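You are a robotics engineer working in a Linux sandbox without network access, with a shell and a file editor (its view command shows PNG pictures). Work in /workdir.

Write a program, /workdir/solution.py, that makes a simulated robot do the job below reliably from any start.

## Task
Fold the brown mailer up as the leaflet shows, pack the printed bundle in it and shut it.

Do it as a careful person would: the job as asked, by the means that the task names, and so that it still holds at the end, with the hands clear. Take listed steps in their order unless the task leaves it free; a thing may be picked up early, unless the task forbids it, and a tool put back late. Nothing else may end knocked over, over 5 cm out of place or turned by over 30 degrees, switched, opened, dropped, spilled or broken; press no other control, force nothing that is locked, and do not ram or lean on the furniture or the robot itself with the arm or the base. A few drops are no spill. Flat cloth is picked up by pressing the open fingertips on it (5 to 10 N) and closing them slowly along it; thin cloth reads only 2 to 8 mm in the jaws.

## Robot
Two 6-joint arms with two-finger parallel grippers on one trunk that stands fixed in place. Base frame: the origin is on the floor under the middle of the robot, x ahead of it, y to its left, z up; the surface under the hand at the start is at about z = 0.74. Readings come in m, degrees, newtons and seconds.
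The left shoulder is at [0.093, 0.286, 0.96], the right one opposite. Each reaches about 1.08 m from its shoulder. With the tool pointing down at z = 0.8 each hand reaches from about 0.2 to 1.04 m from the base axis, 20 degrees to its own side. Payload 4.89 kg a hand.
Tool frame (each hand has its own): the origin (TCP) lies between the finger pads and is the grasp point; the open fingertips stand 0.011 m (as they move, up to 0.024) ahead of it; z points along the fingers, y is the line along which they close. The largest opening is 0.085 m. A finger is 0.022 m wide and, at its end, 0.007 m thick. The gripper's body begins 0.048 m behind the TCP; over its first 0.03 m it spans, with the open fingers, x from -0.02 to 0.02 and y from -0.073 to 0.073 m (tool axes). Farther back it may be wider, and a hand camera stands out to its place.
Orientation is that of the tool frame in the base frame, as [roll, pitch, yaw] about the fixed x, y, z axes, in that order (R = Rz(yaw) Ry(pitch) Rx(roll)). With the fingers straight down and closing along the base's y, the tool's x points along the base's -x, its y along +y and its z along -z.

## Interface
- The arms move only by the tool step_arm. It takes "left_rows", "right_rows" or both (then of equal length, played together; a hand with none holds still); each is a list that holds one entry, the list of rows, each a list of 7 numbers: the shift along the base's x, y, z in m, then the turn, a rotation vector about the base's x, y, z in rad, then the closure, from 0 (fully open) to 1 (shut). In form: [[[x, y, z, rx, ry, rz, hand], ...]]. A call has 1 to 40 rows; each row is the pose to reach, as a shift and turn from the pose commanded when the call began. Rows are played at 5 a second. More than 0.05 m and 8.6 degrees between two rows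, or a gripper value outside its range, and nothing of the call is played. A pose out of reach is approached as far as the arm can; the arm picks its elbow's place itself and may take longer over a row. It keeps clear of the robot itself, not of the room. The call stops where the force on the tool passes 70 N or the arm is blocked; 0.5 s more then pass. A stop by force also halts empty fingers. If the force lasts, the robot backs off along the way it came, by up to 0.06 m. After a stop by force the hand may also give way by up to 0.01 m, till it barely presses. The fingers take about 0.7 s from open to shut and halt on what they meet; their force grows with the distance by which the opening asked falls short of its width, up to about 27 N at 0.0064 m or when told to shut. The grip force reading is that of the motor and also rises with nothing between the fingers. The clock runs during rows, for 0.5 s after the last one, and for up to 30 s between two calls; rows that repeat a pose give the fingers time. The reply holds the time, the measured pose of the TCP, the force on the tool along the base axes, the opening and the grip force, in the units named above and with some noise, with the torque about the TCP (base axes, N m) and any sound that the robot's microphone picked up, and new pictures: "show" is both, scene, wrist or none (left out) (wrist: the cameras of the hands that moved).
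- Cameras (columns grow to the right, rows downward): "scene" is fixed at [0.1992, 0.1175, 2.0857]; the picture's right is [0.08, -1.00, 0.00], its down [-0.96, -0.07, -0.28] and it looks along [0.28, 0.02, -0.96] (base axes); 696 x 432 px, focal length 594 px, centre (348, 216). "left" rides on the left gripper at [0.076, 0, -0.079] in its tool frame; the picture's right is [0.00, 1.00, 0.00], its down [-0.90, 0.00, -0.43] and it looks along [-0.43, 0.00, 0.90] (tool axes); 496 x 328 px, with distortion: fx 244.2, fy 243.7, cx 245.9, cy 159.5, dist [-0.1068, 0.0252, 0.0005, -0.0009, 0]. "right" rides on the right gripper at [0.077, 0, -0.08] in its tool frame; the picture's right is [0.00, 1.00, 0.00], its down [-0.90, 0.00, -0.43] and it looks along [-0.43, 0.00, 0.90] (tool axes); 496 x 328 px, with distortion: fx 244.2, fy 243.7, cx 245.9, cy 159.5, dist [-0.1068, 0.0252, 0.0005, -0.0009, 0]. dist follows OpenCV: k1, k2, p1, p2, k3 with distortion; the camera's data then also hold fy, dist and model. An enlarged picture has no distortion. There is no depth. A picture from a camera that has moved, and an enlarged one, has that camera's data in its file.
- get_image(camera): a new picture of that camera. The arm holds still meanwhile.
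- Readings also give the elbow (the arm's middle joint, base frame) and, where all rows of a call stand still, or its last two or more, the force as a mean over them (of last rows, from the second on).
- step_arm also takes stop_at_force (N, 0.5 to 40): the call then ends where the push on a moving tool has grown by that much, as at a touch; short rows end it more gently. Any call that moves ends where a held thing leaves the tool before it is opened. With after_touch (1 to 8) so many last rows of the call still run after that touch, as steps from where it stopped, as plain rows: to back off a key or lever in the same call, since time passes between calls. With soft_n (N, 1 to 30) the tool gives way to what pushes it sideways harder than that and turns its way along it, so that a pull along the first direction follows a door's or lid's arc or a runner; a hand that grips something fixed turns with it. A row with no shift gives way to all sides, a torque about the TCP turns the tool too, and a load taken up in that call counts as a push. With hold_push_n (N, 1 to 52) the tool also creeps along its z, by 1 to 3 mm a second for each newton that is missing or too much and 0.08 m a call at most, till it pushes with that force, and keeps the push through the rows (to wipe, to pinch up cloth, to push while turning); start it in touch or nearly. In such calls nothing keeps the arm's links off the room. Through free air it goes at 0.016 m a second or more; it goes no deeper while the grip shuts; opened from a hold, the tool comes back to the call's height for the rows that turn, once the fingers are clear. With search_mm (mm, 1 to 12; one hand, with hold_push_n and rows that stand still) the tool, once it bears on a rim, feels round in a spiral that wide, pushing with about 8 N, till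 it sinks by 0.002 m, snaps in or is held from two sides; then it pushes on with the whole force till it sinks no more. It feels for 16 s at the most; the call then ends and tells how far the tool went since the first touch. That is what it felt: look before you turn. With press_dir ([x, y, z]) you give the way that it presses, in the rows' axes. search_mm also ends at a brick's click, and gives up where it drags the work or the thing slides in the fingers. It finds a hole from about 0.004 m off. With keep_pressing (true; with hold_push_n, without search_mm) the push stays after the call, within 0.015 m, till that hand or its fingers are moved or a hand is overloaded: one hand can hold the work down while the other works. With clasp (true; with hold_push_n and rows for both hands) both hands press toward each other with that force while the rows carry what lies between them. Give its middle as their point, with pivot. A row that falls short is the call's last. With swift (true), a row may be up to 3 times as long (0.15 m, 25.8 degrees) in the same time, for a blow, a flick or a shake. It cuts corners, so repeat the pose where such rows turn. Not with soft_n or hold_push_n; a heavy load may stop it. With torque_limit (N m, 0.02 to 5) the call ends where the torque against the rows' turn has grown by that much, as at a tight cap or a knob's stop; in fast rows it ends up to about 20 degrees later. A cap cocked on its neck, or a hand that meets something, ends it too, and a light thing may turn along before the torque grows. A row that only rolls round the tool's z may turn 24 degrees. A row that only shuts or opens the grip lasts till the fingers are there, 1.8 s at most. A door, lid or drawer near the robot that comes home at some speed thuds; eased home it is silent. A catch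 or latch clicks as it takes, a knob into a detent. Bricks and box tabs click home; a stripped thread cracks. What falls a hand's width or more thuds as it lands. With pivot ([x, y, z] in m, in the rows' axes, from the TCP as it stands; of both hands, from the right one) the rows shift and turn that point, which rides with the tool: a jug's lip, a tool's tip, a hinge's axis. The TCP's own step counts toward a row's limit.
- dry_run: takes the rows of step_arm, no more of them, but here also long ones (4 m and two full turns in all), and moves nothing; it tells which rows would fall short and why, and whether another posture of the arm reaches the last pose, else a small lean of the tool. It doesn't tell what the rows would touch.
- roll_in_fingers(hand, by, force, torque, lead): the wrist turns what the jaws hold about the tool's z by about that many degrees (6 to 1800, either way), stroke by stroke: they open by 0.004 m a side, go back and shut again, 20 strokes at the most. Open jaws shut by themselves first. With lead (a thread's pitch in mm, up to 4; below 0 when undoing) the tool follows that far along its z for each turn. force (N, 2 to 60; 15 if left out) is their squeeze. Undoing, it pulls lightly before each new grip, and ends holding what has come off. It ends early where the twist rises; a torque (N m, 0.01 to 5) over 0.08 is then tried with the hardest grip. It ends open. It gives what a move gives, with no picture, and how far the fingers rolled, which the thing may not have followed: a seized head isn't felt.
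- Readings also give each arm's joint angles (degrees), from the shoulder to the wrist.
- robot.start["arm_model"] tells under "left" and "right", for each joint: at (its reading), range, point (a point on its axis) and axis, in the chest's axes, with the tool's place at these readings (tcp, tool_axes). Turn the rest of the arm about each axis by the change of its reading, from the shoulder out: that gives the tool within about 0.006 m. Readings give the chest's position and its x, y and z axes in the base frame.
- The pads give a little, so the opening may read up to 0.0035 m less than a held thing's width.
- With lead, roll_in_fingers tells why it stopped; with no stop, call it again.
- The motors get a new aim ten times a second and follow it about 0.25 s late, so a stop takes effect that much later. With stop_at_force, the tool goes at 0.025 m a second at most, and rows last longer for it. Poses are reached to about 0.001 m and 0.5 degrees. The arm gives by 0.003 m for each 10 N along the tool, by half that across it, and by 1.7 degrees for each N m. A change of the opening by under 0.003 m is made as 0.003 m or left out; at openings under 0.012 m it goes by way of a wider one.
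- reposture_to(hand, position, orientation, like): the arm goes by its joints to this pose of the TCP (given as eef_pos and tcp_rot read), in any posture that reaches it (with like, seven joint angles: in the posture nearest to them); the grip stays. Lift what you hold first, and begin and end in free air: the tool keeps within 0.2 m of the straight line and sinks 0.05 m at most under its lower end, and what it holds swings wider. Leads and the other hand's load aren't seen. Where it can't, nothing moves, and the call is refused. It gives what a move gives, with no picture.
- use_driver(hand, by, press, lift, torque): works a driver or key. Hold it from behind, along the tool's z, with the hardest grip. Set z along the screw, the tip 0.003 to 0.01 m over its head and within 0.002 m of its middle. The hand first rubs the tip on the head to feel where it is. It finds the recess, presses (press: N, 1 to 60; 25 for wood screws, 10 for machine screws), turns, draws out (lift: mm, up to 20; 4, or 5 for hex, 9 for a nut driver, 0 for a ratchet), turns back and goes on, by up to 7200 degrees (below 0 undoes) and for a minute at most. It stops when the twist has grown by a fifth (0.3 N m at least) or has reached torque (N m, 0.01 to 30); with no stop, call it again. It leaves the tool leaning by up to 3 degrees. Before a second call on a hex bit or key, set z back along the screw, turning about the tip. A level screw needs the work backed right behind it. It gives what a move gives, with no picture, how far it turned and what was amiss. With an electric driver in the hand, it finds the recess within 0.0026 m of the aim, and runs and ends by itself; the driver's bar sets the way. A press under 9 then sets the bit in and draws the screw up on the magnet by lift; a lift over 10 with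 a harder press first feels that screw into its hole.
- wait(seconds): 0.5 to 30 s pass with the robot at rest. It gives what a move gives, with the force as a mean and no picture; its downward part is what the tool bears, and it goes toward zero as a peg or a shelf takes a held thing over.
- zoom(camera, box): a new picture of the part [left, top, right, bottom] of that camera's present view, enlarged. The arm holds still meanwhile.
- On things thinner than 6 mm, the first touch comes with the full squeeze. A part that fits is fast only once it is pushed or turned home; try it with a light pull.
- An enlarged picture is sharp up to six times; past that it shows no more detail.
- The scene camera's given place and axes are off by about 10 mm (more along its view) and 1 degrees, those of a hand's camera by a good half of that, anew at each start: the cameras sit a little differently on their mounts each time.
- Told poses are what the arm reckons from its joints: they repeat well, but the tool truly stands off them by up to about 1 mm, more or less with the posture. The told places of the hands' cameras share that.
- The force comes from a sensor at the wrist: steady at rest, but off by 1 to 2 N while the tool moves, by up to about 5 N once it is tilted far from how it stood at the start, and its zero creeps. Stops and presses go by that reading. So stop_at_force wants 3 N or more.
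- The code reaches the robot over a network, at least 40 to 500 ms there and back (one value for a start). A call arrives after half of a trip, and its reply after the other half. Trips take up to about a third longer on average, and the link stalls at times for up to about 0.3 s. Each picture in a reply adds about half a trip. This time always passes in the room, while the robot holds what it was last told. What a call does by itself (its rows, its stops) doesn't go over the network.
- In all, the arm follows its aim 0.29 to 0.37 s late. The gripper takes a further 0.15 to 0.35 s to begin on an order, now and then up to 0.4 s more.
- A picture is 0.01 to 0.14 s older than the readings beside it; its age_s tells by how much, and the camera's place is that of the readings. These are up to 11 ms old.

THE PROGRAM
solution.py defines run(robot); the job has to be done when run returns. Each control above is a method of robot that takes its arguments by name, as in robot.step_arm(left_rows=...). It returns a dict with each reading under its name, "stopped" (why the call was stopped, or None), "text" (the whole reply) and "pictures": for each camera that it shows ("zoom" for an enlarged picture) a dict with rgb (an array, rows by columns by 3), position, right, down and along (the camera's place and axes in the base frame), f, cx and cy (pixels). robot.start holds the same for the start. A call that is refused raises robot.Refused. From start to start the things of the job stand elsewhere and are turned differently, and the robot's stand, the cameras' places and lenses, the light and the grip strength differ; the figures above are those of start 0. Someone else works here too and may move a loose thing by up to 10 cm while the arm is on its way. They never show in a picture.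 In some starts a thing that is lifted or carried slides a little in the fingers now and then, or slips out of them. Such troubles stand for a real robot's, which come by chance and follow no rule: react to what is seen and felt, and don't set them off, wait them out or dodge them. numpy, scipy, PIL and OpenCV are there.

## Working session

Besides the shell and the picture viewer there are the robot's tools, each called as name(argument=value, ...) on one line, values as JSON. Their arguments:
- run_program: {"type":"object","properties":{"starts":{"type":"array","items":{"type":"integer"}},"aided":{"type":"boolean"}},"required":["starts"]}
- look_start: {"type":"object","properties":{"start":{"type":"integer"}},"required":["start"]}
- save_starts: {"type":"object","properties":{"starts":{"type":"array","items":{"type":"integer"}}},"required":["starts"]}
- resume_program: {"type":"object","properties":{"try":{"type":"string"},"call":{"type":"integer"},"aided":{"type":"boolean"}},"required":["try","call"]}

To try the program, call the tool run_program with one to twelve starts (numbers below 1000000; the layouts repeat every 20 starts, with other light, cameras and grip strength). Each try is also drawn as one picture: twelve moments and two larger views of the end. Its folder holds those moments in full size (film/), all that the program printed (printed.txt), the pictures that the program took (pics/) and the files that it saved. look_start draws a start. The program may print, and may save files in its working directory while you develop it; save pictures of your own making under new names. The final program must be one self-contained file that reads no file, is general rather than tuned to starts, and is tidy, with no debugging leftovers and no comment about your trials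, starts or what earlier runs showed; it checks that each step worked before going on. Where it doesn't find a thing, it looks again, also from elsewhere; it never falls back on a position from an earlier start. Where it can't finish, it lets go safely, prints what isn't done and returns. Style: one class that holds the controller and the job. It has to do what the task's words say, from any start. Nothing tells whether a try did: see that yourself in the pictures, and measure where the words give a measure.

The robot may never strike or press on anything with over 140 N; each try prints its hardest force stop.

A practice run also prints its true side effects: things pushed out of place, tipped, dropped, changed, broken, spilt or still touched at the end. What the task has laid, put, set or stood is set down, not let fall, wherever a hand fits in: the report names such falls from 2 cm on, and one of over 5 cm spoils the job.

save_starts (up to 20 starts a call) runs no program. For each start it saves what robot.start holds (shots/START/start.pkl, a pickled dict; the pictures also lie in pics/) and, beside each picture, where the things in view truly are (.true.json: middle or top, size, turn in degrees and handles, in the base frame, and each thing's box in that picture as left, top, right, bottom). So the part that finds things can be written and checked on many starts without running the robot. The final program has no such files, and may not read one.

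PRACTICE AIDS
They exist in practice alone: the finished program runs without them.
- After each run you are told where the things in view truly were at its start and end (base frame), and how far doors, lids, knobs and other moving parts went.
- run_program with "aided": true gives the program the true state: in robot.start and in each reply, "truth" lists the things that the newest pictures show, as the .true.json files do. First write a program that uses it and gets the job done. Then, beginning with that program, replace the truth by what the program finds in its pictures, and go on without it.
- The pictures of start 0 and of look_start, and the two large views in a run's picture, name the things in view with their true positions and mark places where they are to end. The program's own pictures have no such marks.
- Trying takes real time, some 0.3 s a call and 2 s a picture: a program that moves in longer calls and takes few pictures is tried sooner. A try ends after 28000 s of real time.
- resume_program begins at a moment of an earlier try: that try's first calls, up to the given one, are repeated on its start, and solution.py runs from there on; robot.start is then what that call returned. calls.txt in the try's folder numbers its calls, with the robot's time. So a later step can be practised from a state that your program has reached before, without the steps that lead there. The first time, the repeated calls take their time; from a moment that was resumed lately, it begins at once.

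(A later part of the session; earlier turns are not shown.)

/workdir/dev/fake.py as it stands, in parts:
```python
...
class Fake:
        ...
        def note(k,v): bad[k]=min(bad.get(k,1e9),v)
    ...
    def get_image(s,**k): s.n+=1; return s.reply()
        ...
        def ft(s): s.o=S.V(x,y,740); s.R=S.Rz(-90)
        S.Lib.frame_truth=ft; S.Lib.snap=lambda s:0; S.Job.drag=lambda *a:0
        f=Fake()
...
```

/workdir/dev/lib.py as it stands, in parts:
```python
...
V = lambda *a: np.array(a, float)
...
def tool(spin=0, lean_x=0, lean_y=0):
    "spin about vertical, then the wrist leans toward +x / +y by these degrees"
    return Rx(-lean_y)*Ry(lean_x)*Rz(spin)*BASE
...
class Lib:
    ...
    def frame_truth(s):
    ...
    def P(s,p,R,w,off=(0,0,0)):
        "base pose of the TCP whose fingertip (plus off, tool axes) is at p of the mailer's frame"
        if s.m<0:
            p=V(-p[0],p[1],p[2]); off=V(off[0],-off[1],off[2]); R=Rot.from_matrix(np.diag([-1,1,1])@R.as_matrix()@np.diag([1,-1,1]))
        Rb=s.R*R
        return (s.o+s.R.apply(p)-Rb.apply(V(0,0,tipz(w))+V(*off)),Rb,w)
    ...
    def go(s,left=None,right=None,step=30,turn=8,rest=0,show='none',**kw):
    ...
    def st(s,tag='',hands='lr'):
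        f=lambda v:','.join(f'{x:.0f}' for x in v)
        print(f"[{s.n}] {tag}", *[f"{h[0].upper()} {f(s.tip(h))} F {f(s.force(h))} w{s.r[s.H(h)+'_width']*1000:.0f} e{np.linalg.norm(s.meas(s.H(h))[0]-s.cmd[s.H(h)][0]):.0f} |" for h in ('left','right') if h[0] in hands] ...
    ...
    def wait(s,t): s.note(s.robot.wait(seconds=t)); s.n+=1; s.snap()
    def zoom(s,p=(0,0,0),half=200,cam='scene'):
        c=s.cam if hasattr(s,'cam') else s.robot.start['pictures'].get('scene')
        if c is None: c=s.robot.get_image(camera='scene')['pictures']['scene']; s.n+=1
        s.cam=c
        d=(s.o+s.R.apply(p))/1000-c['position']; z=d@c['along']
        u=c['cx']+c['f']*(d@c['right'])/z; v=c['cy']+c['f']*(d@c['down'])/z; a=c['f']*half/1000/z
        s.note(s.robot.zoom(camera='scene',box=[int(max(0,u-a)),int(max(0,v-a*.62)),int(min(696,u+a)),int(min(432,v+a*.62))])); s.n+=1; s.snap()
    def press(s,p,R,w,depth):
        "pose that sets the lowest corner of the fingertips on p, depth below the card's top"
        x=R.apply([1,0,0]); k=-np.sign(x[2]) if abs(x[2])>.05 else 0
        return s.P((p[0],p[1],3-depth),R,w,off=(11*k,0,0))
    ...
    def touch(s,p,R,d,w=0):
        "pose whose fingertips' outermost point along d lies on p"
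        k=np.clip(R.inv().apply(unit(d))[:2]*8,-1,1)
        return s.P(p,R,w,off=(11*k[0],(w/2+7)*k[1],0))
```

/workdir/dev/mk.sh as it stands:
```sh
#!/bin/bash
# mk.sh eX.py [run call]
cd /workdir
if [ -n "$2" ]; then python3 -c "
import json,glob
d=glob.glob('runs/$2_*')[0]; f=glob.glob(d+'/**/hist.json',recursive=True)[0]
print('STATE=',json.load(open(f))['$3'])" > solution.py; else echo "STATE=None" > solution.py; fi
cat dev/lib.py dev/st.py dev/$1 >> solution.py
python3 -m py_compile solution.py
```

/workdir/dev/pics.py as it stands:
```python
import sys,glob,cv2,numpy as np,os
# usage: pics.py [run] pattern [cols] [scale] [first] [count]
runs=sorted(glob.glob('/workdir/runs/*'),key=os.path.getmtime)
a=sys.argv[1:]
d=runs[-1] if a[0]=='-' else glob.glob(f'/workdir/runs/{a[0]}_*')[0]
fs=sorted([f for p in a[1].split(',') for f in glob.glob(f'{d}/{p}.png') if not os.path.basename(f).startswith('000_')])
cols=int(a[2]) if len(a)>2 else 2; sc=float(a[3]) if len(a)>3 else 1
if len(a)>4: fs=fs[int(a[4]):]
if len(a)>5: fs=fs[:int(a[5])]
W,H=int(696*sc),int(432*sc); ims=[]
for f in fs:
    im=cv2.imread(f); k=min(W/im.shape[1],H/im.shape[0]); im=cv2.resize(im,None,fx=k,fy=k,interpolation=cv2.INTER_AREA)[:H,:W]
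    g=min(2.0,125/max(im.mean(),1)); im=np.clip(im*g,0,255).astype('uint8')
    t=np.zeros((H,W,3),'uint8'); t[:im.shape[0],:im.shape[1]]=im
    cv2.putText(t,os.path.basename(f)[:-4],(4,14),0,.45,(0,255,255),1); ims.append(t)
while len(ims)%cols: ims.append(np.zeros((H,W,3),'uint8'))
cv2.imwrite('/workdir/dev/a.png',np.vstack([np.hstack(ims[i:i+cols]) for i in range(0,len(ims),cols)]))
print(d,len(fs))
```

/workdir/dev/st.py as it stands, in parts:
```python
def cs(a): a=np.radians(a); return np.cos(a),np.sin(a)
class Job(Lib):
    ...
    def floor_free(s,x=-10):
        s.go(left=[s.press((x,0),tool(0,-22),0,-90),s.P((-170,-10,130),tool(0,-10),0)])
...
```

resume_program(try="033_start4", call=91, aided=true)

```text
start 4: the program ran to its end; ended at 377 s after 49 calls; force stops 0; side effects: none; picture: runs/034_start4/film.png
truly, at the start (base frame, m): brown mailer middle [0.452, 0.171, 0.741], turned -97.0 degrees; printed bundle middle [0.529, -0.143, 0.766], turned -156.0 degrees; brown mailer inside top [0.456, 0.17, 0.743], turned -97.0 degrees; bundle board middle [0.529, -0.143, 0.743], turned 114.0 degrees; brown mailer right lid wing middle [0.589, 0.017, 0.741], turned to 0.0 degrees (shut 90.0, open 0.0); brown mailer right back ear middle [0.51, 0.016, 0.741], turned to 0.0 degrees (shut 90.0, open 0.0); brown mailer right inner wall middle [0.425, -0.04, 0.741], turned to 0.0 degrees (shut 90.0, open 0.0); brown mailer right wall top middle [0.429, -0.012, 0.741], turned to 0.0 degrees (shut 90.0, open 0.0); brown mailer right outer wall middle [0.433, 0.018, 0.741], turned to -0.0 degrees (shut 90.0, open 0.0); brown mailer left back ear middle [0.547, 0.306, 0.741], turned to 0.0 degrees (shut 90.0, open 0.0); brown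 mailer left lid wing middle [0.623, 0.285, 0.741], turned to 0.0 degrees (shut 90.0, open 0.0); brown mailer left outer wall middle [0.472, 0.324, 0.741], turned to -0.0 degrees (shut 90.0, open 0.0); brown mailer left wall top middle [0.476, 0.353, 0.741], turned to 0.0 degrees (shut 90.0, open 0.0); brown mailer left inner wall middle [0.479, 0.382, 0.741], turned to 0.0 degrees (shut 90.0, open 0.0); brown mailer right front ear middle [0.358, 0.036, 0.741], turned to -0.0 degrees (shut 90.0, open 0.0); mailer leaflet middle [0.826, 0.299, 0.873], turned -84.0 degrees
truly, at the end (base frame, m): brown mailer middle [0.471, 0.253, 0.741], turned -88.0 degrees; printed bundle middle [0.464, 0.247, 0.763], turned -92.0 degrees; brown mailer inside top [0.475, 0.253, 0.743], turned -88.0 degrees; brown mailer tuck flap middle [0.525, 0.255, 0.917], turned to 1.1 degrees (shut 90.0, open 0.0); brown mailer lid middle [0.524, 0.255, 0.844], turned to -0.9 degrees (shut 90.0, open 0.0); brown mailer front wall middle [0.419, 0.251, 0.768], turned to 89.2 degrees (shut 90.0, open 0.0); brown mailer back wall middle [0.523, 0.255, 0.768], turned to 89.5 degrees (shut 90.0, open 0.0); brown mailer right wall top middle [0.476, 0.129, 0.794], turned to 94.8 degrees (shut 90.0, open 0.0); brown mailer right lid wing middle [0.53, 0.12, 0.845], turned to -0.4 degrees (shut 90.0, open 0.0); brown mailer left wall top middle [0.466, 0.377, 0.794], turned to 92.4 degrees (shut 90.0, open 0.0); brown mailer right front ear middle [0.446, 0.128, 0.767], turned to 89.4 degrees (shut 90.0, open 0.0); brown mailer right inner wall middle [0.476, 0.133, 0.768], turned to 84.4 degrees (shut 90.0, open 0.0); brown mailer left lid wing middle [0.519, 0.39, 0.845], turned to 0.2 degrees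 (shut 90.0, open 0.0); brown mailer right outer wall middle [0.476, 0.126, 0.768], turned to 89.5 degrees (shut 90.0, open 0.0); brown mailer left front ear middle [0.436, 0.376, 0.767], turned to 89.4 degrees (shut 90.0, open 0.0); brown mailer left inner wall middle [0.466, 0.373, 0.769], turned to 86.8 degrees (shut 90.0, open 0.0)
truly, parts that move: brown mailer right lid wing turns from 90 (shut) to 0 (open) degrees: 0 at the start, -0.4 to 0 on the way, -0.4 at the end; brown mailer right back ear turns from 90 (shut) to 0 (open) degrees: 0 at the start, 0 to 90 on the way, 89.4 at the end; brown mailer right inner wall turns from 90 (shut) to 0 (open) degrees: 0 at the start, 0 to 101 on the way, 84.4 at the end; brown mailer right wall top turns from 90 (shut) to 0 (open) degrees: 0 at the start, 0 to 95.3 on the way, 94.8 at the end; brown mailer right outer wall turns from 90 (shut) to 0 (open) degrees: -0 at the start, -0 to 90.3 on the way, 89.5 at the end; brown mailer left back ear turns from 90 (shut) to 0 (open) degrees: 0 at the start, -0.6 to 169.5 on the way, 89.4 at the end; brown mailer left lid wing turns from 90 (shut) to 0 (open) degrees: 0 at the start, 0 to 2 on the way, 0.2 at the end; brown mailer left outer wall turns from 90 (shut) to 0 (open) degrees: -0 at the start, -0 to 90.5 on the way, 89.5 at the end
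 t0 FW=88 BW=89 L=-1 LBE=168
[101] off box 4,-2,2 y-89 t0 FW=88 BW=89 L=-1 LBE=100
[104] 90 R 133,-21,22 F 1,-0,1 w0 e1 | box 4,-0,2 y-90 t0 FW=89 BW=89 L=-1 LBE=100
[106] top R 99,-30,21 F 0,1,1 w0 e1 | box 5,-0,2 y-90 t0 FW=89 BW=89 L=-1 LBE=100
[107] off box 5,-0,1 y-90 t0 FW=89 BW=89 L=-1 LBE=100
[111] edge 50.2 z 0.5 R 248,1,0 F 1,-0,3 w60 e1 | box 5,-0,1 y-90 t0 FW=89 BW=89 L=-1 LBE=100
[113] A up L -53,-1,4 F -0,0,22 w0 e11 | R 247,1,3 F 3,-1,4 w60 e1 | box 5,-0,1 y-90 t0 FW=89 BW=89 L=-1 LBE=100 LOW=2
[114] both R 244,0,2 F 4,0,1 w60 e2 | box 5,-0,1 y-90 t0 FW=89 BW=89 L=-1 LBE=100 LOW=2
[115] 52 R 206,-0,14 F 2,2,3 w60 e1 | box 8,-0,1 y-90 t0 FW=89 BW=89 L=-1 LBE=100 LOW=14
[116] 70 R 159,-0,58 F 2,2,3 w60 e1 | box 8,-0,1 y-90 t0 FW=89 BW=89 L=-1 LBE=100 LOW=63
[117] off box 8,-0,1 y-90 t0 FW=89 BW=89 L=-1 LBE=100 LOW=28
[119] 80 R 149,-0,82 F 1,2,1 w0 e1 | box 8,-0,1 y-90 t0 FW=89 BW=89 LFE=94 LBE=100 LOW=74 LWT=6 LIW=4
[120] 145 R 113,-0,29 F -3,0,3 w30 e1 | box 8,1,1 y-91 t0 FW=89 BW=89 LFE=91 LBE=91 LOW=89 LWT=98 LIW=53
[121] 165 R 114,0,21 F -19,-3,15 w26 e7 | box 7,1,1 y-91 t0 FW=89 BW=89 LFE=89 LBE=89 LOW=89 LWT=98 LIW=62
  (let go in row 6 )
[123] in R 124,0,19 F -23,-1,14 w17 e8 | box 1,1,1 y-90 t0 FW=89 BW=89 LFE=89 LBE=89 LOW=89 LWT=72 LIW=102
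   * heard: click
[124] down R 127,0,8 F -14,1,8 w16 e5 | box 1,1,1 y-90 t0 FW=89 BW=89 LFE=89 LBE=89 LOW=90 LWT=82 LIW=99
[125] open R 123,-0,8 F -0,-0,0 w32 e1 | box 3,1,2 y-90 t0 FW=89 BW=89 LFE=89 LBE=89 LOW=90 LWT=82 LIW=97
[126] up R 123,-0,69 F -0,0,0 w0 e1 | box 3,1,2 y-90 t0 FW=89 BW=89 LFE=89 LBE=89 LOW=90 LWT=82 LIW=97
[127] press R 122,-0,55 F -1,-4,22 w0 e8 | box 4,1,1 y-90 t0 FW=89 BW=89 LFE=89 LBE=89 LOW=90 LWT=92 LIW=87
[128] off R 123,-1,89 F -0,-0,0 w0 e2 | box 4,1,2 y-90 t0 FW=89 BW=89 LFE=89 LBE=89 LOW=90 LWT=92 LIW=87
frame [469.2 246.4 740. ] -90.46
[134] grip R 389,62,25 F 0,0,-0 w44 e1 | box 0,-0,2 y-90 t0 LFE=89 LBE=89 LOW=90 LWT=92 LIW=87
[135] lifted R 389,63,129 F -0,0,-2 w44 e1 | box 0,-0,2 y-90 t0 LFE=89 LBE=89 LOW=90 LWT=92 LIW=87
[136] over R -0,-3,84 F 0,0,-2 w44 e1 | box -10,5,2 y-87 t0 FW=89 BW=89 L=-1 LFE=89 LOW=90 LWT=92 LIW=87
[138] down R 0,-2,26 F 0,0,2 w44 e1 | box -7,5,1 y-87 t0 FW=89 BW=89 L=-1 LFE=89 LBE=89 LOW=90 LWT=92 LIW=87
[139] open R 0,-3,26 F -0,0,1 w52 e1 | box -7,2,1 y-88 t0 FW=89 BW=90 L=-1 LFE=89 LBE=89 LOW=90 LWT=92 LIW=87
[140] out R 1,-32,129 F 0,1,-0 w52 e1 | box -7,2,1 y-88 t0 FW=89 BW=90 L=-1 LFE=89 LWT=92 LIW=87
[-0.6 -5.2 23. ] -92.0
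```

```bash
cd /workdir && head -8 runs/034_start4/printed.txt | cut -c1-170; python3 dev/pics.py 034 'pics/*' 2 .8
```

```text
frame [467.6 207.8 740. ] -91.12
frame [469.4 250.2 740. ] -90.19
[98] 90 R 136,21,21 F 1,2,3 w0 e1 | box 4,-3,1 y-89 t0 FW=88 BW=89 L=-1 LBE=81
[100] top R 97,34,21 F -1,-2,0 w0 e1 | box 4,-2,1 y-89 t0 FW=88 BW=89 L=-1 LBE=168
[101] off box 4,-2,2 y-89 t0 FW=88 BW=89 L=-1 LBE=100
[104] 90 R 133,-21,22 F 1,-0,1 w0 e1 | box 4,-0,2 y-90 t0 FW=89 BW=89 L=-1 LBE=100
[106] top R 99,-30,21 F 0,1,1 w0 e1 | box 5,-0,2 y-90 t0 FW=89 BW=89 L=-1 LBE=100
[107] off box 5,-0,1 y-90 t0 FW=89 BW=89 L=-1 LBE=100
/workdir/runs/034_start4 4
```

View /workdir/dev/a.png

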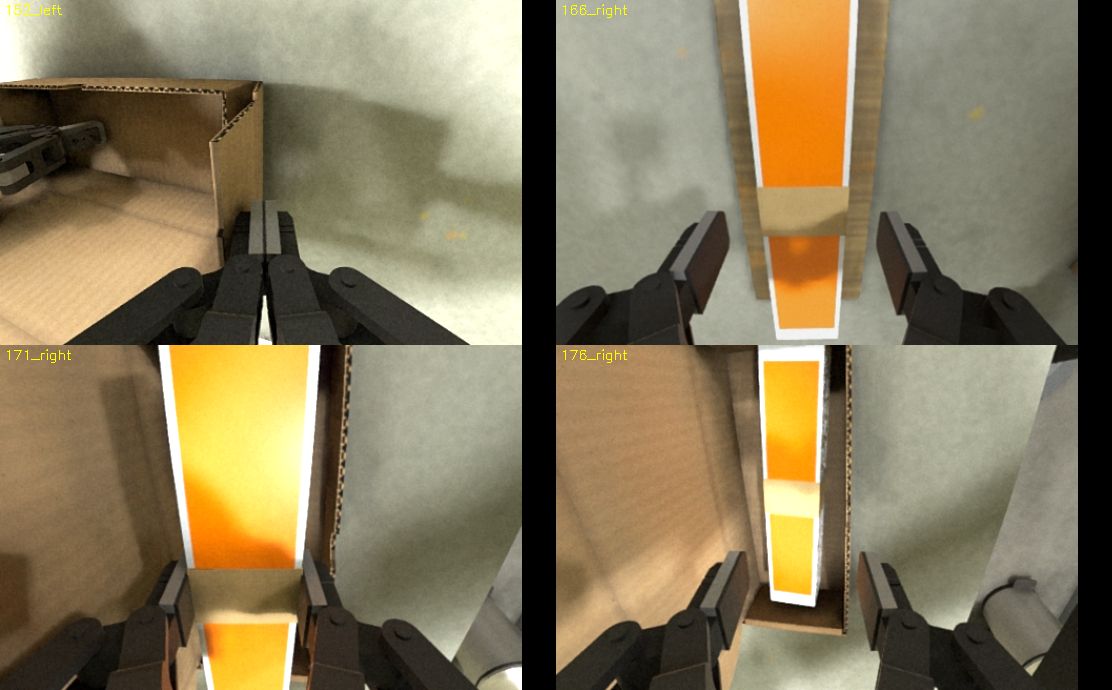

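```bash
cd /workdir && cat > dev/e2.py <<'EOF'
def run(robot):
    s=Job(robot); s.only='BW L TF RLW'
    s.floor_free(); s.st('free'); s.frame_truth(); s.m=-1
    H=tool(0,-22); a=s.cmd['right']; b=s.press((-10,0),H,0,-90)
    for t in (.25,.5,.75,1): s.go(left=(a[0]+(b[0]-a[0])*t,Rot.from_rotvec((b[1]*a[1].inv()).as_rotvec()*t)*a[1],0)); s.st('t','l')
    for d in (-60,-40,-25,-8): s.go(left=s.press((-10,0),H,0,d)); s.st('d','l')
    s.zoom((60,0,60),220)
EOF
dev/mk.sh e2.py 033 91
```

```text
(no output)
```

resume_program(try="033_start4", call=91, aided=true)

```text
start 4: the program ran to its end; ended at 257 s after 11 calls; force stops 0; side effects: none; picture: runs/035_start4/film.png
truly, at the start (base frame, m): brown mailer middle [0.452, 0.171, 0.741], turned -97.0 degrees; printed bundle middle [0.529, -0.143, 0.766], turned -156.0 degrees; brown mailer inside top [0.456, 0.17, 0.743], turned -97.0 degrees; bundle board middle [0.529, -0.143, 0.743], turned 114.0 degrees; brown mailer right lid wing middle [0.589, 0.017, 0.741], turned to 0.0 degrees (shut 90.0, open 0.0); brown mailer right back ear middle [0.51, 0.016, 0.741], turned to 0.0 degrees (shut 90.0, open 0.0); brown mailer right inner wall middle [0.425, -0.04, 0.741], turned to 0.0 degrees (shut 90.0, open 0.0); brown mailer right wall top middle [0.429, -0.012, 0.741], turned to 0.0 degrees (shut 90.0, open 0.0); brown mailer right outer wall middle [0.433, 0.018, 0.741], turned to -0.0 degrees (shut 90.0, open 0.0); brown mailer left back ear middle [0.547, 0.306, 0.741], turned to 0.0 degrees (shut 90.0, open 0.0); brown mailer left lid wing middle [0.623, 0.285, 0.741], turned to 0.0 degrees (shut 90.0, open 0.0); brown mailer left outer wall middle [0.472, 0.324, 0.741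], turned to -0.0 degrees (shut 90.0, open 0.0); brown mailer left wall top middle [0.476, 0.353, 0.741], turned to 0.0 degrees (shut 90.0, open 0.0); brown mailer left inner wall middle [0.479, 0.382, 0.741], turned to 0.0 degrees (shut 90.0, open 0.0); brown mailer right front ear middle [0.358, 0.036, 0.741], turned to -0.0 degrees (shut 90.0, open 0.0); mailer leaflet middle [0.826, 0.299, 0.873], turned -84.0 degrees
truly, at the end (base frame, m): brown mailer middle [0.468, 0.207, 0.741], turned -91.0 degrees; printed bundle middle [0.529, -0.143, 0.766], turned -156.0 degrees; brown mailer inside top [0.472, 0.207, 0.743], turned -91.0 degrees; brown mailer front wall middle [0.416, 0.208, 0.768], turned to 88.3 degrees (shut 90.0, open 0.0); brown mailer back wall middle [0.521, 0.207, 0.768], turned to 88.2 degrees (shut 90.0, open 0.0); brown mailer left lid wing middle [0.524, 0.342, 0.845], turned to 0.2 degrees (shut 90.0, open 0.0); brown mailer lid middle [0.523, 0.207, 0.844], turned to 0.6 degrees (shut 90.0, open 0.0); brown mailer right inner wall middle [0.467, 0.087, 0.768], turned to 86.4 degrees (shut 90.0, open 0.0); brown mailer right wall top middle [0.467, 0.083, 0.794], turned to 92.9 degrees (shut 90.0, open 0.0); brown mailer right outer wall middle [0.467, 0.08, 0.768], turned to 89.5 degrees (shut 90.0, open 0.0); brown mailer right back ear middle [0.497, 0.083, 0.767], turned to 89.4 degrees (shut 90.0, open 0.0); brown mailer left front ear middle [0.414, 0.354, 0.766], turned to -9.5 degrees (shut 90.0, open 0.0); brown mailer left back ear middle [0.523, 0.353, 0.767], turned to -0.6 degrees (shut 90.0, open 0.0); brown mailer right lid wing middle [0.521, 0.072, 0.845], turned to -0.3 degrees (shut 90.0, open 0.0); brown mailer left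 wall top middle [0.471, 0.391, 0.742], turned to 0.1 degrees (shut 90.0, open 0.0); brown mailer left outer wall middle [0.47, 0.361, 0.742], turned to 0.0 degrees (shut 90.0, open 0.0)
truly, parts that move: brown mailer right lid wing turns from 90 (shut) to 0 (open) degrees: 0 at the start, -0.3 to 0 on the way, -0.3 at the end; brown mailer right back ear turns from 90 (shut) to 0 (open) degrees: 0 at the start, 0 to 89.4 on the way, 89.4 at the end; brown mailer right inner wall turns from 90 (shut) to 0 (open) degrees: 0 at the start, 0 to 86.4 on the way, 86.4 at the end; brown mailer right wall top turns from 90 (shut) to 0 (open) degrees: 0 at the start, 0 to 92.9 on the way, 92.9 at the end; brown mailer right outer wall turns from 90 (shut) to 0 (open) degrees: -0 at the start, -0 to 89.5 on the way, 89.5 at the end; brown mailer left back ear turns from 90 (shut) to 0 (open) degrees: 0 at the start, -0.6 to 0 on the way, -0.6 at the end; brown mailer left lid wing turns from 90 (shut) to 0 (open) degrees: 0 at the start, 0 to 0.2 on the way, 0.2 at the end; brown mailer left outer wall turns from 90 (shut) to 0 (open) degrees: -0 at the start, -0 to -0 on the way, 0 at the end
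[92] free L -170,-10,129 F 0,1,1 w0 e1 | R 124,0,90 F 0,-0,-0 w0 e0 | box 2,1,1 y-91 t0 BW=88 L=1 TF=1
frame [467.6 207.8 740. ] -91.12
[93] t L -94,1,90 F -1,-0,-0 w0 e1 | box -0,0,2 y-91 t0 BW=88 L=1 TF=1
[94] t L -66,1,91 F -1,0,-0 w0 e1 | box -0,0,1 y-91 t0 BW=88 L=1 TF=1
[95] t L -38,-0,92 F -1,0,0 w0 e0 | box -0,0,1 y-91 t0 BW=88 L=1 TF=1
[96] t L -10,0,94 F -2,0,-0 w0 e1 | box -0,0,1 y-91 t0 BW=88 L=1 TF=1
[97] d L -10,0,63 F -1,0,0 w0 e1 | box -0,0,1 y-91 t0 BW=88 L=1 TF=1
[98] d L -10,1,44 F -1,0,1 w0 e1 | box -0,0,1 y-91 t0 BW=88 L=1 TF=1
[99] d L -9,1,28 F -1,-0,-0 w0 e1 | box -0,0,1 y-91 t0 BW=88 L=1 TF=1
[100] d L -10,1,11 F -1,-0,0 w0 e1 | box 1,0,1 y-91 t0 BW=88 L=1 TF=1
   * 3.82 times; it has an f, cx and cy of its own
```

```bash
cd /workdir && cat > dev/e2.py <<'EOF'
def run(robot):
    s=Job(robot); s.only='BW L TF RLW'
    s.floor_free(); s.frame_truth(); s.m=-1
    H=tool(0,-22); x=-10
    s.go(left=s.press((x,0),H,0,-90)); s.st('a')
    s.go(left=s.press((x,0),H,0,-8)); s.st('b')
    s.go(left=s.press((x,0),H,0,28/3),step=4); s.st('c')
    s.wait(2); s.st('d')
EOF
dev/mk.sh e2.py 033 91
```

```text
(no output)
```

resume_program(try="033_start4", call=91, aided=true)

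```text
start 4: the program ran to its end; ended at 257 s after 5 calls; force stops 0; side effects: pk box is still touched; picture: runs/036_start4/film.png
truly, at the start (base frame, m): brown mailer middle [0.452, 0.171, 0.741], turned -97.0 degrees; printed bundle middle [0.529, -0.143, 0.766], turned -156.0 degrees; brown mailer inside top [0.456, 0.17, 0.743], turned -97.0 degrees; bundle board middle [0.529, -0.143, 0.743], turned 114.0 degrees; brown mailer right lid wing middle [0.589, 0.017, 0.741], turned to 0.0 degrees (shut 90.0, open 0.0); brown mailer right back ear middle [0.51, 0.016, 0.741], turned to 0.0 degrees (shut 90.0, open 0.0); brown mailer right inner wall middle [0.425, -0.04, 0.741], turned to 0.0 degrees (shut 90.0, open 0.0); brown mailer right wall top middle [0.429, -0.012, 0.741], turned to 0.0 degrees (shut 90.0, open 0.0); brown mailer right outer wall middle [0.433, 0.018, 0.741], turned to -0.0 degrees (shut 90.0, open 0.0); brown mailer left back ear middle [0.547, 0.306, 0.741], turned to 0.0 degrees (shut 90.0, open 0.0); brown mailer left lid wing middle [0.623, 0.285, 0.741], turned to 0.0 degrees (shut 90.0, open 0.0); brown mailer left outer wall middle [0.472, 0.324, 0.741], turned to -0.0 degrees (shut 90.0, open 0.0); brown mailer left wall top middle [0.476, 0.353, 0.741], turned to 0.0 degrees (shut 90.0, open 0.0); brown mailer left inner wall middle [0.479, 0.382, 0.741], turned to 0.0 degrees (shut 90.0, open 0.0); brown mailer right front ear middle [0.358, 0.036, 0.741], turned to -0.0 degrees (shut 90.0, open 0.0); mailer leaflet middle [0.826, 0.299, 0.873], turned -84.0 degrees
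truly, at the end (base frame, m): brown mailer middle [0.468, 0.208, 0.741], turned -91.0 degrees; printed bundle middle [0.529, -0.143, 0.766], turned -156.0 degrees; brown mailer inside top [0.472, 0.208, 0.743], turned -91.0 degrees; brown mailer front wall middle [0.416, 0.208, 0.768], turned to 88.3 degrees (shut 90.0, open 0.0); brown mailer back wall middle [0.521, 0.207, 0.768], turned to 88.2 degrees (shut 90.0, open 0.0); brown mailer left lid wing middle [0.524, 0.342, 0.845], turned to 0.2 degrees (shut 90.0, open 0.0); brown mailer lid middle [0.523, 0.207, 0.844], turned to 0.6 degrees (shut 90.0, open 0.0); brown mailer right inner wall middle [0.467, 0.087, 0.768], turned to 86.4 degrees (shut 90.0, open 0.0); brown mailer right outer wall middle [0.467, 0.08, 0.768], turned to 89.5 degrees (shut 90.0, open 0.0); brown mailer right wall top middle [0.467, 0.083, 0.794], turned to 92.9 degrees (shut 90.0, open 0.0); brown mailer right back ear middle [0.497, 0.083, 0.767], turned to 89.4 degrees (shut 90.0, open 0.0); brown mailer left front ear middle [0.414, 0.354, 0.766], turned to -9.5 degrees (shut 90.0, open 0.0); brown mailer left back ear middle [0.523, 0.353, 0.767], turned to -0.6 degrees (shut 90.0, open 0.0); brown mailer right lid wing middle [0.521, 0.072, 0.845], turned to -0.3 degrees (shut 90.0, open 0.0); brown mailer left wall top middle [0.471, 0.391, 0.742], turned to 0.1 degrees (shut 90.0, open 0.0); brown mailer left outer wall middle [0.47, 0.362, 0.742], turned to 0.0 degrees (shut 90.0, open 0.0)
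truly, parts that move: brown mailer right lid wing turns from 90 (shut) to 0 (open) degrees: 0 at the start, -0.3 to 0 on the way, -0.3 at the end; brown mailer right back ear turns from 90 (shut) to 0 (open) degrees: 0 at the start, 0 to 89.4 on the way, 89.4 at the end; brown mailer right inner wall turns from 90 (shut) to 0 (open) degrees: 0 at the start, 0 to 86.4 on the way, 86.4 at the end; brown mailer right wall top turns from 90 (shut) to 0 (open) degrees: 0 at the start, 0 to 92.9 on the way, 92.9 at the end; brown mailer right outer wall turns from 90 (shut) to 0 (open) degrees: -0 at the start, -0 to 89.5 on the way, 89.5 at the end; brown mailer left back ear turns from 90 (shut) to 0 (open) degrees: 0 at the start, -0.6 to 0 on the way, -0.6 at the end; brown mailer left lid wing turns from 90 (shut) to 0 (open) degrees: 0 at the start, 0 to 0.2 on the way, 0.2 at the end; brown mailer left outer wall turns from 90 (shut) to 0 (open) degrees: -0 at the start, -0 to -0 on the way, 0 at the end
frame [467.6 207.8 740. ] -91.12
[93] a L -10,0,94 F -2,0,-0 w0 e1 | R 172,-13,129 F -0,1,1 w0 e1 | box -0,0,1 y-91 t0 BW=88 L=1 TF=1
[94] b L -10,-1,12 F -1,0,0 w0 e1 | R 172,-12,129 F -0,1,2 w0 e1 | box 1,0,1 y-91 t0 BW=88 L=1 TF=1
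[95] c L -10,-0,3 F -5,-4,18 w0 e10 | R 172,-13,129 F -0,1,2 w0 e1 | box -0,0,1 y-91 t0 BW=88 L=1 TF=1
[96] d L -10,-0,3 F -5,-3,18 w0 e10 | R 172,-13,129 F -0,1,2 w0 e1 | box -0,0,1 y-91 t0 BW=88 L=1 TF=1
```

```bash
cd /workdir
cat >> dev/st.py <<'EOF'
    def pack_hold(s,n=28,x=0):
        H=tool(0,-25,-8); s.go(left=[s.P((-150,-30,150),H,0),s.press((x,-8),H,0,-90)]); s.go(left=s.press((x,-8),H,0,-48)); s.go(left=s.press((x,-8),H,0,-40+n/3),step=4)
    def pack_free(s,x=0):
        H=tool(0,-25,-8); s.go(left=[s.press((x,-8),H,0,-100),s.P((-200,-40,170),tool(0,-15),0)])
    def wing(s,tops=(150,),dwell=3):
        def at(e,r=31,gap=0,u=42):
            c,n=cs(e); d=V(-n,-c,0)
            return s.touch(V(116.1,52,54.6+u)+V(c,-n,0)*r-d*(1.5+gap),tool(0,45,np.interp(e,(0,140),(12,-12))),d)
        s.go(right=[s.P((230,0,150),tool(0,30),0),s.P((200,90,130),tool(0,45,12),0),at(0,31,12)],show='wrist')
        s.go(right=[at(e) for e in np.linspace(0,45,4)],step=8); s.st('45','r')
        s.go(right=[at(e) for e in np.linspace(60,90,3)],step=8); s.st('90','r')
        for top in tops:
            s.go(right=[at(e) for e in np.linspace(105,top,4)],step=8); s.wait(dwell); s.st('top','r')
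            s.go(right=[at(e) for e in np.linspace(top,65,6)],step=12); s.st('off','')
        s.go(right=[at(65,31,30),s.P((230,-20,170),tool(0,25),0)])
    def tuck(s,a1=60,top=150,X=50):
        def pinch(a,w,r=14): c,n=cs(a); return s.P((X,52-r*n,154.3+r*c),tool(90,0,-a),w)
        s.go(right=[s.P((150,0,240),tool(60),30),pinch(0,30,70)],show='wrist'); s.go(right=pinch(0,30),step=15); s.go(right=pinch(0,0),rest=2); s.st('pinch','r')
        s.go(right=[pinch(a,0) for a in np.linspace(0,a1/2,4)],turn=6); s.st('half','r')
        s.go(right=[pinch(a,0) for a in np.linspace(a1/2,a1,4)],turn=6); s.st('bent','r')
        s.go(right=[pinch(a,0) for a in np.linspace(a1,a1/2,4)]); s.st('back','r')
        s.go(right=pinch(a1/2,30),rest=2); s.go(right=pinch(a1/2,30,75)); s.st('free','r')
        a0=s.truth['brown mailer tuck flap'.replace('brown mailer ','')]['now']
        def edge(a,up=0): c,n=cs(a); return s.P((X,52-46.4*n,154.3+46.4*c+1.5*n+up),tool(0,15),0,off=(0,0,0))
        s.go(right=[edge(a0,40),edge(a0,6)])
        s.go(right=[edge(a) for a in np.linspace(a0,60,4)],step=5); s.st('60','r')
        s.go(right=[edge(a) for a in np.linspace(70,90,3)],step=6); s.st('90','r')
        def face(a,r=40): c,n=cs(a); return s.touch((X,52-r*n+1.5*c,154.3+r*c+1.5*n),tool(0,15,-np.interp(a,(90,150),(0,25))),(0,-c,-n))
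        s.go(right=[face(a) for a in np.linspace(105,top,5)],step=6); s.wait(3); s.st('top','r')
        s.go(right=[face(a) for a in np.linspace(top,60,7)]+[s.P((X,0,220),tool(0,15),0)],step=12); s.st('off','')
EOF
cat > dev/e2.py <<'EOF'
def run(robot):
    s=Job(robot); s.only='BW L TF LLW RLW'
    s.note(robot.get_image(camera='scene')); s.n+=1
    s.go(right=s.P((150,-40,170),tool(0,15),0)); s.frame_truth(); s.m=-1
    s.pack_hold(); s.st('hold'); s.frame_truth(); s.wing((140,150)); s.pack_free(); s.m=1
    s.pack_hold(); s.st('hold'); s.frame_truth(); s.wing((150,))
    s.go(left=s.press((0,-8),tool(0,-25,-8),0,-50)); s.go(left=s.press((-50,-8),tool(0,-25,-8),0,-50));  s.go(left=s.press((-50,-8),tool(0,-25,-8),0,-31),step=4)
    s.tuck()
EOF
dev/mk.sh e2.py 034 140; sed -i "s/^        S.Lib.frame_truth=ft;/        import collections; S.Lib.angs=lambda s:''; _i=S.Lib.__init__\n        def ii(s,r,_i=_i): _i(s,r); s.truth=collections.defaultdict(lambda:dict(now=30,centre=[.5,-.15,.76],yaw=20))\n        S.Lib.__init__=ii\n        S.Lib.frame_truth=ft;/" dev/fake.py; python3 dev/fake.py 471,253
```

```text
== 471,253 43 calls 91 s
```

resume_program(try="034_start4", call=140, aided=true)

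```text
start 4: the program ran to its end; ended at 479 s after 43 calls; force stops 1, the hardest at 70 N; side effects: pk bundle is still touched; picture: runs/037_start4/film.png
truly, at the start (base frame, m): brown mailer middle [0.452, 0.171, 0.741], turned -97.0 degrees; printed bundle middle [0.529, -0.143, 0.766], turned -156.0 degrees; brown mailer inside top [0.456, 0.17, 0.743], turned -97.0 degrees; bundle board middle [0.529, -0.143, 0.743], turned 114.0 degrees; brown mailer right lid wing middle [0.589, 0.017, 0.741], turned to 0.0 degrees (shut 90.0, open 0.0); brown mailer right back ear middle [0.51, 0.016, 0.741], turned to 0.0 degrees (shut 90.0, open 0.0); brown mailer right inner wall middle [0.425, -0.04, 0.741], turned to 0.0 degrees (shut 90.0, open 0.0); brown mailer right wall top middle [0.429, -0.012, 0.741], turned to 0.0 degrees (shut 90.0, open 0.0); brown mailer right outer wall middle [0.433, 0.018, 0.741], turned to -0.0 degrees (shut 90.0, open 0.0); brown mailer left back ear middle [0.547, 0.306, 0.741], turned to 0.0 degrees (shut 90.0, open 0.0); brown mailer left lid wing middle [0.623, 0.285, 0.741], turned to 0.0 degrees (shut 90.0, open 0.0); brown mailer left outer wall middle [0.472, 0.324, 0.741], turned to -0.0 degrees (shut 90.0, open 0.0); brown mailer left wall top middle [0.476, 0.353, 0.741], turned to 0.0 degrees (shut 90.0, open 0.0); brown mailer left inner wall middle [0.479, 0.382, 0.741], turned to 0.0 degrees (shut 90.0, open 0.0); brown mailer right front ear middle [0.358, 0.036, 0.741], turned to -0.0 degrees (shut 90.0, open 0.0); mailer leaflet middle [0.826, 0.299, 0.873], turned -84.0 degrees
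truly, at the end (base frame, m): brown mailer middle [0.471, 0.253, 0.741], turned -89.0 degrees; printed bundle middle [0.464, 0.247, 0.763], turned -92.0 degrees; brown mailer inside top [0.475, 0.253, 0.743], turned -89.0 degrees; brown mailer left wall top middle [0.469, 0.377, 0.794], turned to 92.4 degrees (shut 90.0, open 0.0); brown mailer left inner wall middle [0.469, 0.373, 0.769], turned to 86.9 degrees (shut 90.0, open 0.0); brown mailer left outer wall middle [0.469, 0.38, 0.768], turned to 89.5 degrees (shut 90.0, open 0.0); brown mailer left lid wing middle [0.504, 0.374, 0.846], turned to 75.9 degrees (shut 90.0, open 0.0); brown mailer back wall middle [0.523, 0.253, 0.768], turned to 89.2 degrees (shut 90.0, open 0.0); brown mailer front wall middle [0.419, 0.252, 0.768], turned to 89.5 degrees (shut 90.0, open 0.0); brown mailer lid middle [0.525, 0.254, 0.844], turned to -1.4 degrees (shut 90.0, open 0.0); brown mailer tuck flap middle [0.518, 0.253, 0.915], turned to 25.3 degrees (shut 90.0, open 0.0); brown mailer right lid wing middle [0.508, 0.135, 0.846], turned to 83.2 degrees (shut 90.0, open 0.0); brown mailer right inner wall middle [0.473, 0.132, 0.768], turned to 84.4 degrees (shut 90.0, open 0.0); brown mailer right wall top middle [0.473, 0.128, 0.794], turned to 94.8 degrees (shut 90.0, open 0.0); brown mailer right back ear middle [0.502, 0.129, 0.767], turned to 89.4 degrees (shut 90.0, open 0.0); brown mailer right front ear middle [0.443, 0.128, 0.767], turned to 89.4 degrees (shut 90.0, open 0.0)
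truly, parts that move: brown mailer right lid wing turns from 90 (shut) to 0 (open) degrees: 0 at the start, -0.4 to 145.6 on the way, 83.2 at the end; brown mailer right back ear turns from 90 (shut) to 0 (open) degrees: 0 at the start, 0 to 89.5 on the way, 89.4 at the end; brown mailer right inner wall turns from 90 (shut) to 0 (open) degrees: 0 at the start, 0 to 86.4 on the way, 84.4 at the end; brown mailer right wall top turns from 90 (shut) to 0 (open) degrees: 0 at the start, 0 to 95.3 on the way, 94.8 at the end; brown mailer right outer wall turns from 90 (shut) to 0 (open) degrees: -0 at the start, -0 to 89.5 on the way, 89.5 at the end; brown mailer left back ear turns from 90 (shut) to 0 (open) degrees: 0 at the start, 0 to 89.4 on the way, 89.4 at the end; brown mailer left lid wing turns from 90 (shut) to 0 (open) degrees: 0 at the start, 0 to 147.7 on the way, 75.9 at the end; brown mailer left outer wall turns from 90 (shut) to 0 (open) degrees: -0 at the start, -0 to 90.5 on the way, 89.5 at the end
frame [470.8 253.  740. ] -87.75
[145] hold L -0,2,46 F -5,-3,23 w0 e11 | R 276,10,200 F -1,0,1 w0 e1 | box 0,0,1 y-88 t0 BW=90 L=-1 TF=1
frame [470.8 253.  740. ] -87.75
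[147] 45 R 144,42,90 F 3,5,2 w0 e1 | box 0,0,1 y-88 t0 BW=91 L=3 TF=1 LLW=36
[148] 90 R 122,21,91 F 2,4,4 w0 e1 | box 0,0,1 y-88 t0 BW=91 L=2 TF=1 LLW=89
[150] top R 97,21,89 F 2,2,4 w0 e2 | box 0,0,1 y-88 t0 BW=90 TF=1 LLW=140
[151] off box 0,0,1 y-88 t0 BW=90 TF=1 LLW=80
[153] top R 94,25,89 F 2,1,4 w0 e1 | box 0,0,1 y-88 t0 BW=90 L=-1 TF=1 LLW=148
[154] off box 0,0,1 y-88 t0 BW=90 L=-1 TF=1 LLW=87
[159] hold L 1,3,46 F 1,-3,38 w0 e10 | R 200,-41,169 F 1,-0,-0 w0 e1 | box 0,0,1 y-88 t0 BW=90 L=-1 TF=1 LLW=87
frame [471.2 253.  740. ] -87.75
[161] 45 R 145,42,90 F 5,2,-0 w0 e2 | box -0,-0,1 y-88 t0 BW=91 L=2 TF=1 LLW=87 RLW=33
[162] 90 R 124,22,91 F 4,2,0 w0 e2 | box -0,-0,1 y-88 t0 BW=91 L=2 TF=1 LLW=87 RLW=85
[164] top R 96,25,89 F 4,-0,1 w0 e1 | box -0,-0,1 y-88 t0 BW=90 L=-1 TF=1 LLW=87 RLW=145
[165] off box -0,-0,1 y-88 t0 BW=90 L=-1 TF=1 LLW=87 RLW=83
[172] pinch R 50,52,166 F -2,-0,-0 w3 e2 | box -0,-0,1 y-88 t0 BW=90 LLW=76 RLW=83
[173] half R 50,45,165 F -3,6,2 w3 e1 | box -0,-0,1 y-88 t0 BW=89 L=2 TF=27 LLW=76 RLW=83
[174] bent R 51,45,166 F -3,19,19 w7 e8 | box -0,-0,3 y-88 t1 BW=88 TF=52 LLW=76 RLW=83
[175] back R 52,47,165 F 4,4,2 w3 e3 | box -0,-1,1 y-89 t0 BW=89 TF=31 LLW=76 RLW=83
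[177] free R 51,14,218 F 0,0,1 w30 e2 | box -0,-1,1 y-89 t0 BW=89 TF=24 LLW=76 RLW=83
[179] 60 R 50,19,193 F 1,13,25 w0 e15 | box -0,-1,1 y-89 t0 BW=89 L=1 TF=36 LLW=76 RLW=83
[180] 90 R 50,16,184 F 5,14,52 w0 e30 | box -0,-1,1 y-89 t0 BW=88 L=-0 TF=53 LLW=76 RLW=83
  stopped: stopped in row 6 (right hand): the force on the tool passed its limit at 70 N (the readings are from after the stop); the commanded pose is now the measured one
[182] top R 48,15,177 F 1,0,0 w0 e3 | box -0,-0,1 y-89 t0 BW=89 L=-1 TF=29 LLW=76 RLW=83
[183] off box -0,-0,1 y-89 t0 BW=89 L=-1 TF=25 LLW=76 RLW=83
```

```bash
cd /workdir && sed -i "s/H=tool(0,-25,-8); s.go(left=\[s.P((-150,-30,150),H,0),s.press((x,-8),H,0,-90)\]); s.go(left=s.press((x,-8),H,0,-48)); s.go(left=s.press((x,-8),H,0,-40+n\/3),step=4)/H=tool(0,-22,-25); s.go(left=[s.P((-150,-50,150),H,0),s.press((x,-15),H,0,-90)]); s.go(left=s.press((x,-15),H,0,-52)); s.go(left=s.press((x,-15),H,0,-43+n\/3),step=4)/; s/H=tool(0,-25,-8); s.go(left=\[s.press((x,-8),H,0,-100),s.P((-200,-40,170),tool(0,-15),0)\])/H=tool(0,-22,-25); s.go(left=[s.press((x,-25),H,0,-100),s.P((-200,-70,170),tool(0,-15),0)])/" dev/st.py
cat > dev/e2.py <<'EOF'
def run(robot):
    s=Job(robot); s.only='BW L TF LLW RLW'
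    s.go(left=[s.press((0,-8),tool(0,-25,-8),0,-60),s.press((0,-25),tool(0,-22,-25),0,-70)]); s.go(left=s.press((-40,-15),tool(0,-22,-25),0,-52));  s.go(left=s.press((-40,-15),tool(0,-22,-25),0,-34),step=4); s.st('hold')
    s.tuck()
EOF
dev/mk.sh e2.py 037 166;  python3 dev/fake.py 471,253
```

```text
== 471,253 17 calls 37 s
call 1 ['run', '<module>']: left j3 9
call 2 ['run', '<module>']: left j3 8
call 3 ['run', '<module>']: left j3 8
```

resume_program(try="037_start4", call=166, aided=true)

```text
start 4: the program ran to its end; ended at 479 s after 17 calls; force stops 0; side effects: pk bundle is still touched; picture: runs/038_start4/film.png
truly, at the start (base frame, m): brown mailer middle [0.452, 0.171, 0.741], turned -97.0 degrees; printed bundle middle [0.529, -0.143, 0.766], turned -156.0 degrees; brown mailer inside top [0.456, 0.17, 0.743], turned -97.0 degrees; bundle board middle [0.529, -0.143, 0.743], turned 114.0 degrees; brown mailer right lid wing middle [0.589, 0.017, 0.741], turned to 0.0 degrees (shut 90.0, open 0.0); brown mailer right back ear middle [0.51, 0.016, 0.741], turned to 0.0 degrees (shut 90.0, open 0.0); brown mailer right inner wall middle [0.425, -0.04, 0.741], turned to 0.0 degrees (shut 90.0, open 0.0); brown mailer right wall top middle [0.429, -0.012, 0.741], turned to 0.0 degrees (shut 90.0, open 0.0); brown mailer right outer wall middle [0.433, 0.018, 0.741], turned to -0.0 degrees (shut 90.0, open 0.0); brown mailer left back ear middle [0.547, 0.306, 0.741], turned to 0.0 degrees (shut 90.0, open 0.0); brown mailer left lid wing middle [0.623, 0.285, 0.741], turned to 0.0 degrees (shut 90.0, open 0.0); brown mailer left outer wall middle [0.472, 0.324, 0.741], turned to -0.0 degrees (shut 90.0, open 0.0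); brown mailer left wall top middle [0.476, 0.353, 0.741], turned to 0.0 degrees (shut 90.0, open 0.0); brown mailer left inner wall middle [0.479, 0.382, 0.741], turned to 0.0 degrees (shut 90.0, open 0.0); brown mailer right front ear middle [0.358, 0.036, 0.741], turned to -0.0 degrees (shut 90.0, open 0.0); mailer leaflet middle [0.826, 0.299, 0.873], turned -84.0 degrees
truly, at the end (base frame, m): brown mailer middle [0.472, 0.253, 0.741], turned -88.0 degrees; printed bundle middle [0.465, 0.247, 0.763], turned -92.0 degrees; brown mailer inside top [0.476, 0.254, 0.743], turned -88.0 degrees; brown mailer front wall middle [0.42, 0.251, 0.768], turned to 89.5 degrees (shut 90.0, open 0.0); brown mailer left wall top middle [0.466, 0.378, 0.794], turned to 92.4 degrees (shut 90.0, open 0.0); brown mailer left inner wall middle [0.467, 0.374, 0.769], turned to 86.9 degrees (shut 90.0, open 0.0); brown mailer left outer wall middle [0.466, 0.381, 0.768], turned to 89.5 degrees (shut 90.0, open 0.0); brown mailer lid middle [0.525, 0.256, 0.844], turned to -1.0 degrees (shut 90.0, open 0.0); brown mailer back wall middle [0.523, 0.256, 0.768], turned to 89.2 degrees (shut 90.0, open 0.0); brown mailer left lid wing middle [0.502, 0.372, 0.846], turned to 86.6 degrees (shut 90.0, open 0.0); brown mailer tuck flap middle [0.504, 0.255, 0.898], turned to 82.9 degrees (shut 90.0, open 0.0); brown mailer right lid wing middle [0.511, 0.137, 0.846], turned to 83.2 degrees (shut 90.0, open 0.0); brown mailer right wall top middle [0.477, 0.129, 0.794], turned to 94.8 degrees (shut 90.0, open 0.0); brown mailer right inner wall middle [0.477, 0.133, 0.768], turned to 84.4 degrees (shut 90.0, open 0.0); brown mailer right outer wall middle [0.477, 0.126, 0.768], turned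 to 89.5 degrees (shut 90.0, open 0.0); mailer leaflet middle [0.826, 0.299, 0.873], turned -84.0 degrees
truly, parts that move: brown mailer right lid wing turns from 90 (shut) to 0 (open) degrees: 0 at the start, 0 to 83.2 on the way, 83.2 at the end; brown mailer right back ear turns from 90 (shut) to 0 (open) degrees: 0 at the start, 0 to 0 on the way, 0 at the end; brown mailer right inner wall turns from 90 (shut) to 0 (open) degrees: 0 at the start, 0 to 84.4 on the way, 84.4 at the end; brown mailer right wall top turns from 90 (shut) to 0 (open) degrees: 0 at the start, 0 to 94.8 on the way, 94.8 at the end; brown mailer right outer wall turns from 90 (shut) to 0 (open) degrees: -0 at the start, -0 to 89.5 on the way, 89.5 at the end; brown mailer left back ear turns from 90 (shut) to 0 (open) degrees: 0 at the start, 0 to 89.4 on the way, 89.4 at the end; brown mailer left lid wing turns from 90 (shut) to 0 (open) degrees: 0 at the start, 0 to 147.7 on the way, 86.6 at the end; brown mailer left outer wall turns from 90 (shut) to 0 (open) degrees: -0 at the start, -0 to 89.5 on the way, 89.5 at the end
[169] hold L -40,-4,49 F 1,-1,26 w0 e7 | R 230,-20,168 F 0,-0,0 w0 e2 | box -0,-0,1 y-88 t0 BW=90 L=-1 TF=1 LLW=87
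[172] pinch R 50,52,167 F -0,-0,0 w3 e1 | box -0,-0,1 y-88 t0 BW=90 LLW=87 RLW=83
[173] half R 50,44,166 F 0,-1,2 w3 e1 | box -0,-0,1 y-88 t0 BW=89 L=2 TF=27 LLW=87 RLW=83
[174] bent R 51,39,161 F 1,-1,5 w3 e1 | box -0,-0,1 y-88 t0 BW=89 L=2 TF=57 LLW=87 RLW=83
[175] back R 51,44,166 F -2,0,3 w3 e1 | box 0,1,1 y-88 t0 BW=90 L=1 TF=29 LLW=87 RLW=83
[177] free R 50,14,219 F 0,1,2 w30 e1 | box 0,1,1 y-88 t0 BW=90 L=1 TF=27 LLW=87 RLW=83
[179] 60 R 50,12,182 F 1,-1,8 w0 e3 | box 0,1,1 y-88 t0 BW=90 L=2 TF=55 LLW=87 RLW=83
[180] 90 R 50,5,158 F 1,-1,5 w0 e2 | box 0,1,1 y-88 t0 BW=89 L=1 TF=87 LLW=87 RLW=83
[182] top R 43,19,119 F 0,-1,5 w0 e2 | box 0,1,1 y-88 t0 BW=89 TF=144 LLW=87 RLW=83
[183] off box 0,1,1 y-88 t0 BW=89 L=-1 TF=83 LLW=87 RLW=83
```

```bash
cd /workdir
cat >> dev/st.py <<'EOF'
    def shut(s,X=0):
        B=tool(-90,0,35); stop=lambda g,z=25: s.touch((X,52.8+g,z),B,(0,-1,0))
        s.go(left=[s.P((-220,60,170),tool(-45),0),s.P((-160,150,150),B,0),stop(60,90),stop(15)]); s.go(left=stop(0),step=4); s.st('stop','l')
        def on(b,a,r=24,gap=0):
            c,n=cs(b); dc,dn=cs(b-a); N=V(0,dn,dc)
            return s.touch(V(X,52-99.7*c-r*dc,54.6+99.7*n+r*dn)+N*(1.5+gap),tool(0,10,-12),-N)
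        s.go(right=[on(90,83,24,50),on(90,83,24,8)],show='wrist')
        for k in ((90,86),(80,86),(70,87),(60,88),(50,92),(42,102),(35,111),(30,113),(25,113),(20,112)): s.go(right=on(*k),step=6); s.st(str(k),'r')
        s.go(right=[on(18,100,24,10),s.P((X,-60,130),tool(0,10),0)],step=8,show='wrist'); s.st('free','')
        def lid(b,gap=0): c,n=cs(b); return s.touch((X,52-80*c-(1.5+gap)*n,54.6+80*n+(1.5+gap)*c),tool(0,10),(0,n,-c))
        s.go(right=lid(25,10))
        for k in ((12,0),(4,0),(0,0),(0,-5)): s.go(right=lid(*k),step=5,rest=1); s.st(str(k),'r')
        s.go(right=lid(0,80),left=[stop(20),stop(40,100)],show='both'); s.wait(5); s.st('end','')
EOF
cat > dev/e2.py <<'EOF'
def run(robot):
    s=Job(robot); s.only='FW BW L TF LLW RLW'
    s.pack_free(-40); s.frame_truth(); s.shut()
EOF
dev/mk.sh e2.py 038 183;  python3 dev/fake.py 471,253
```

```text
== 471,253 22 calls 41 s
call 1 ['pack_free', 'run']: left j3 8
```

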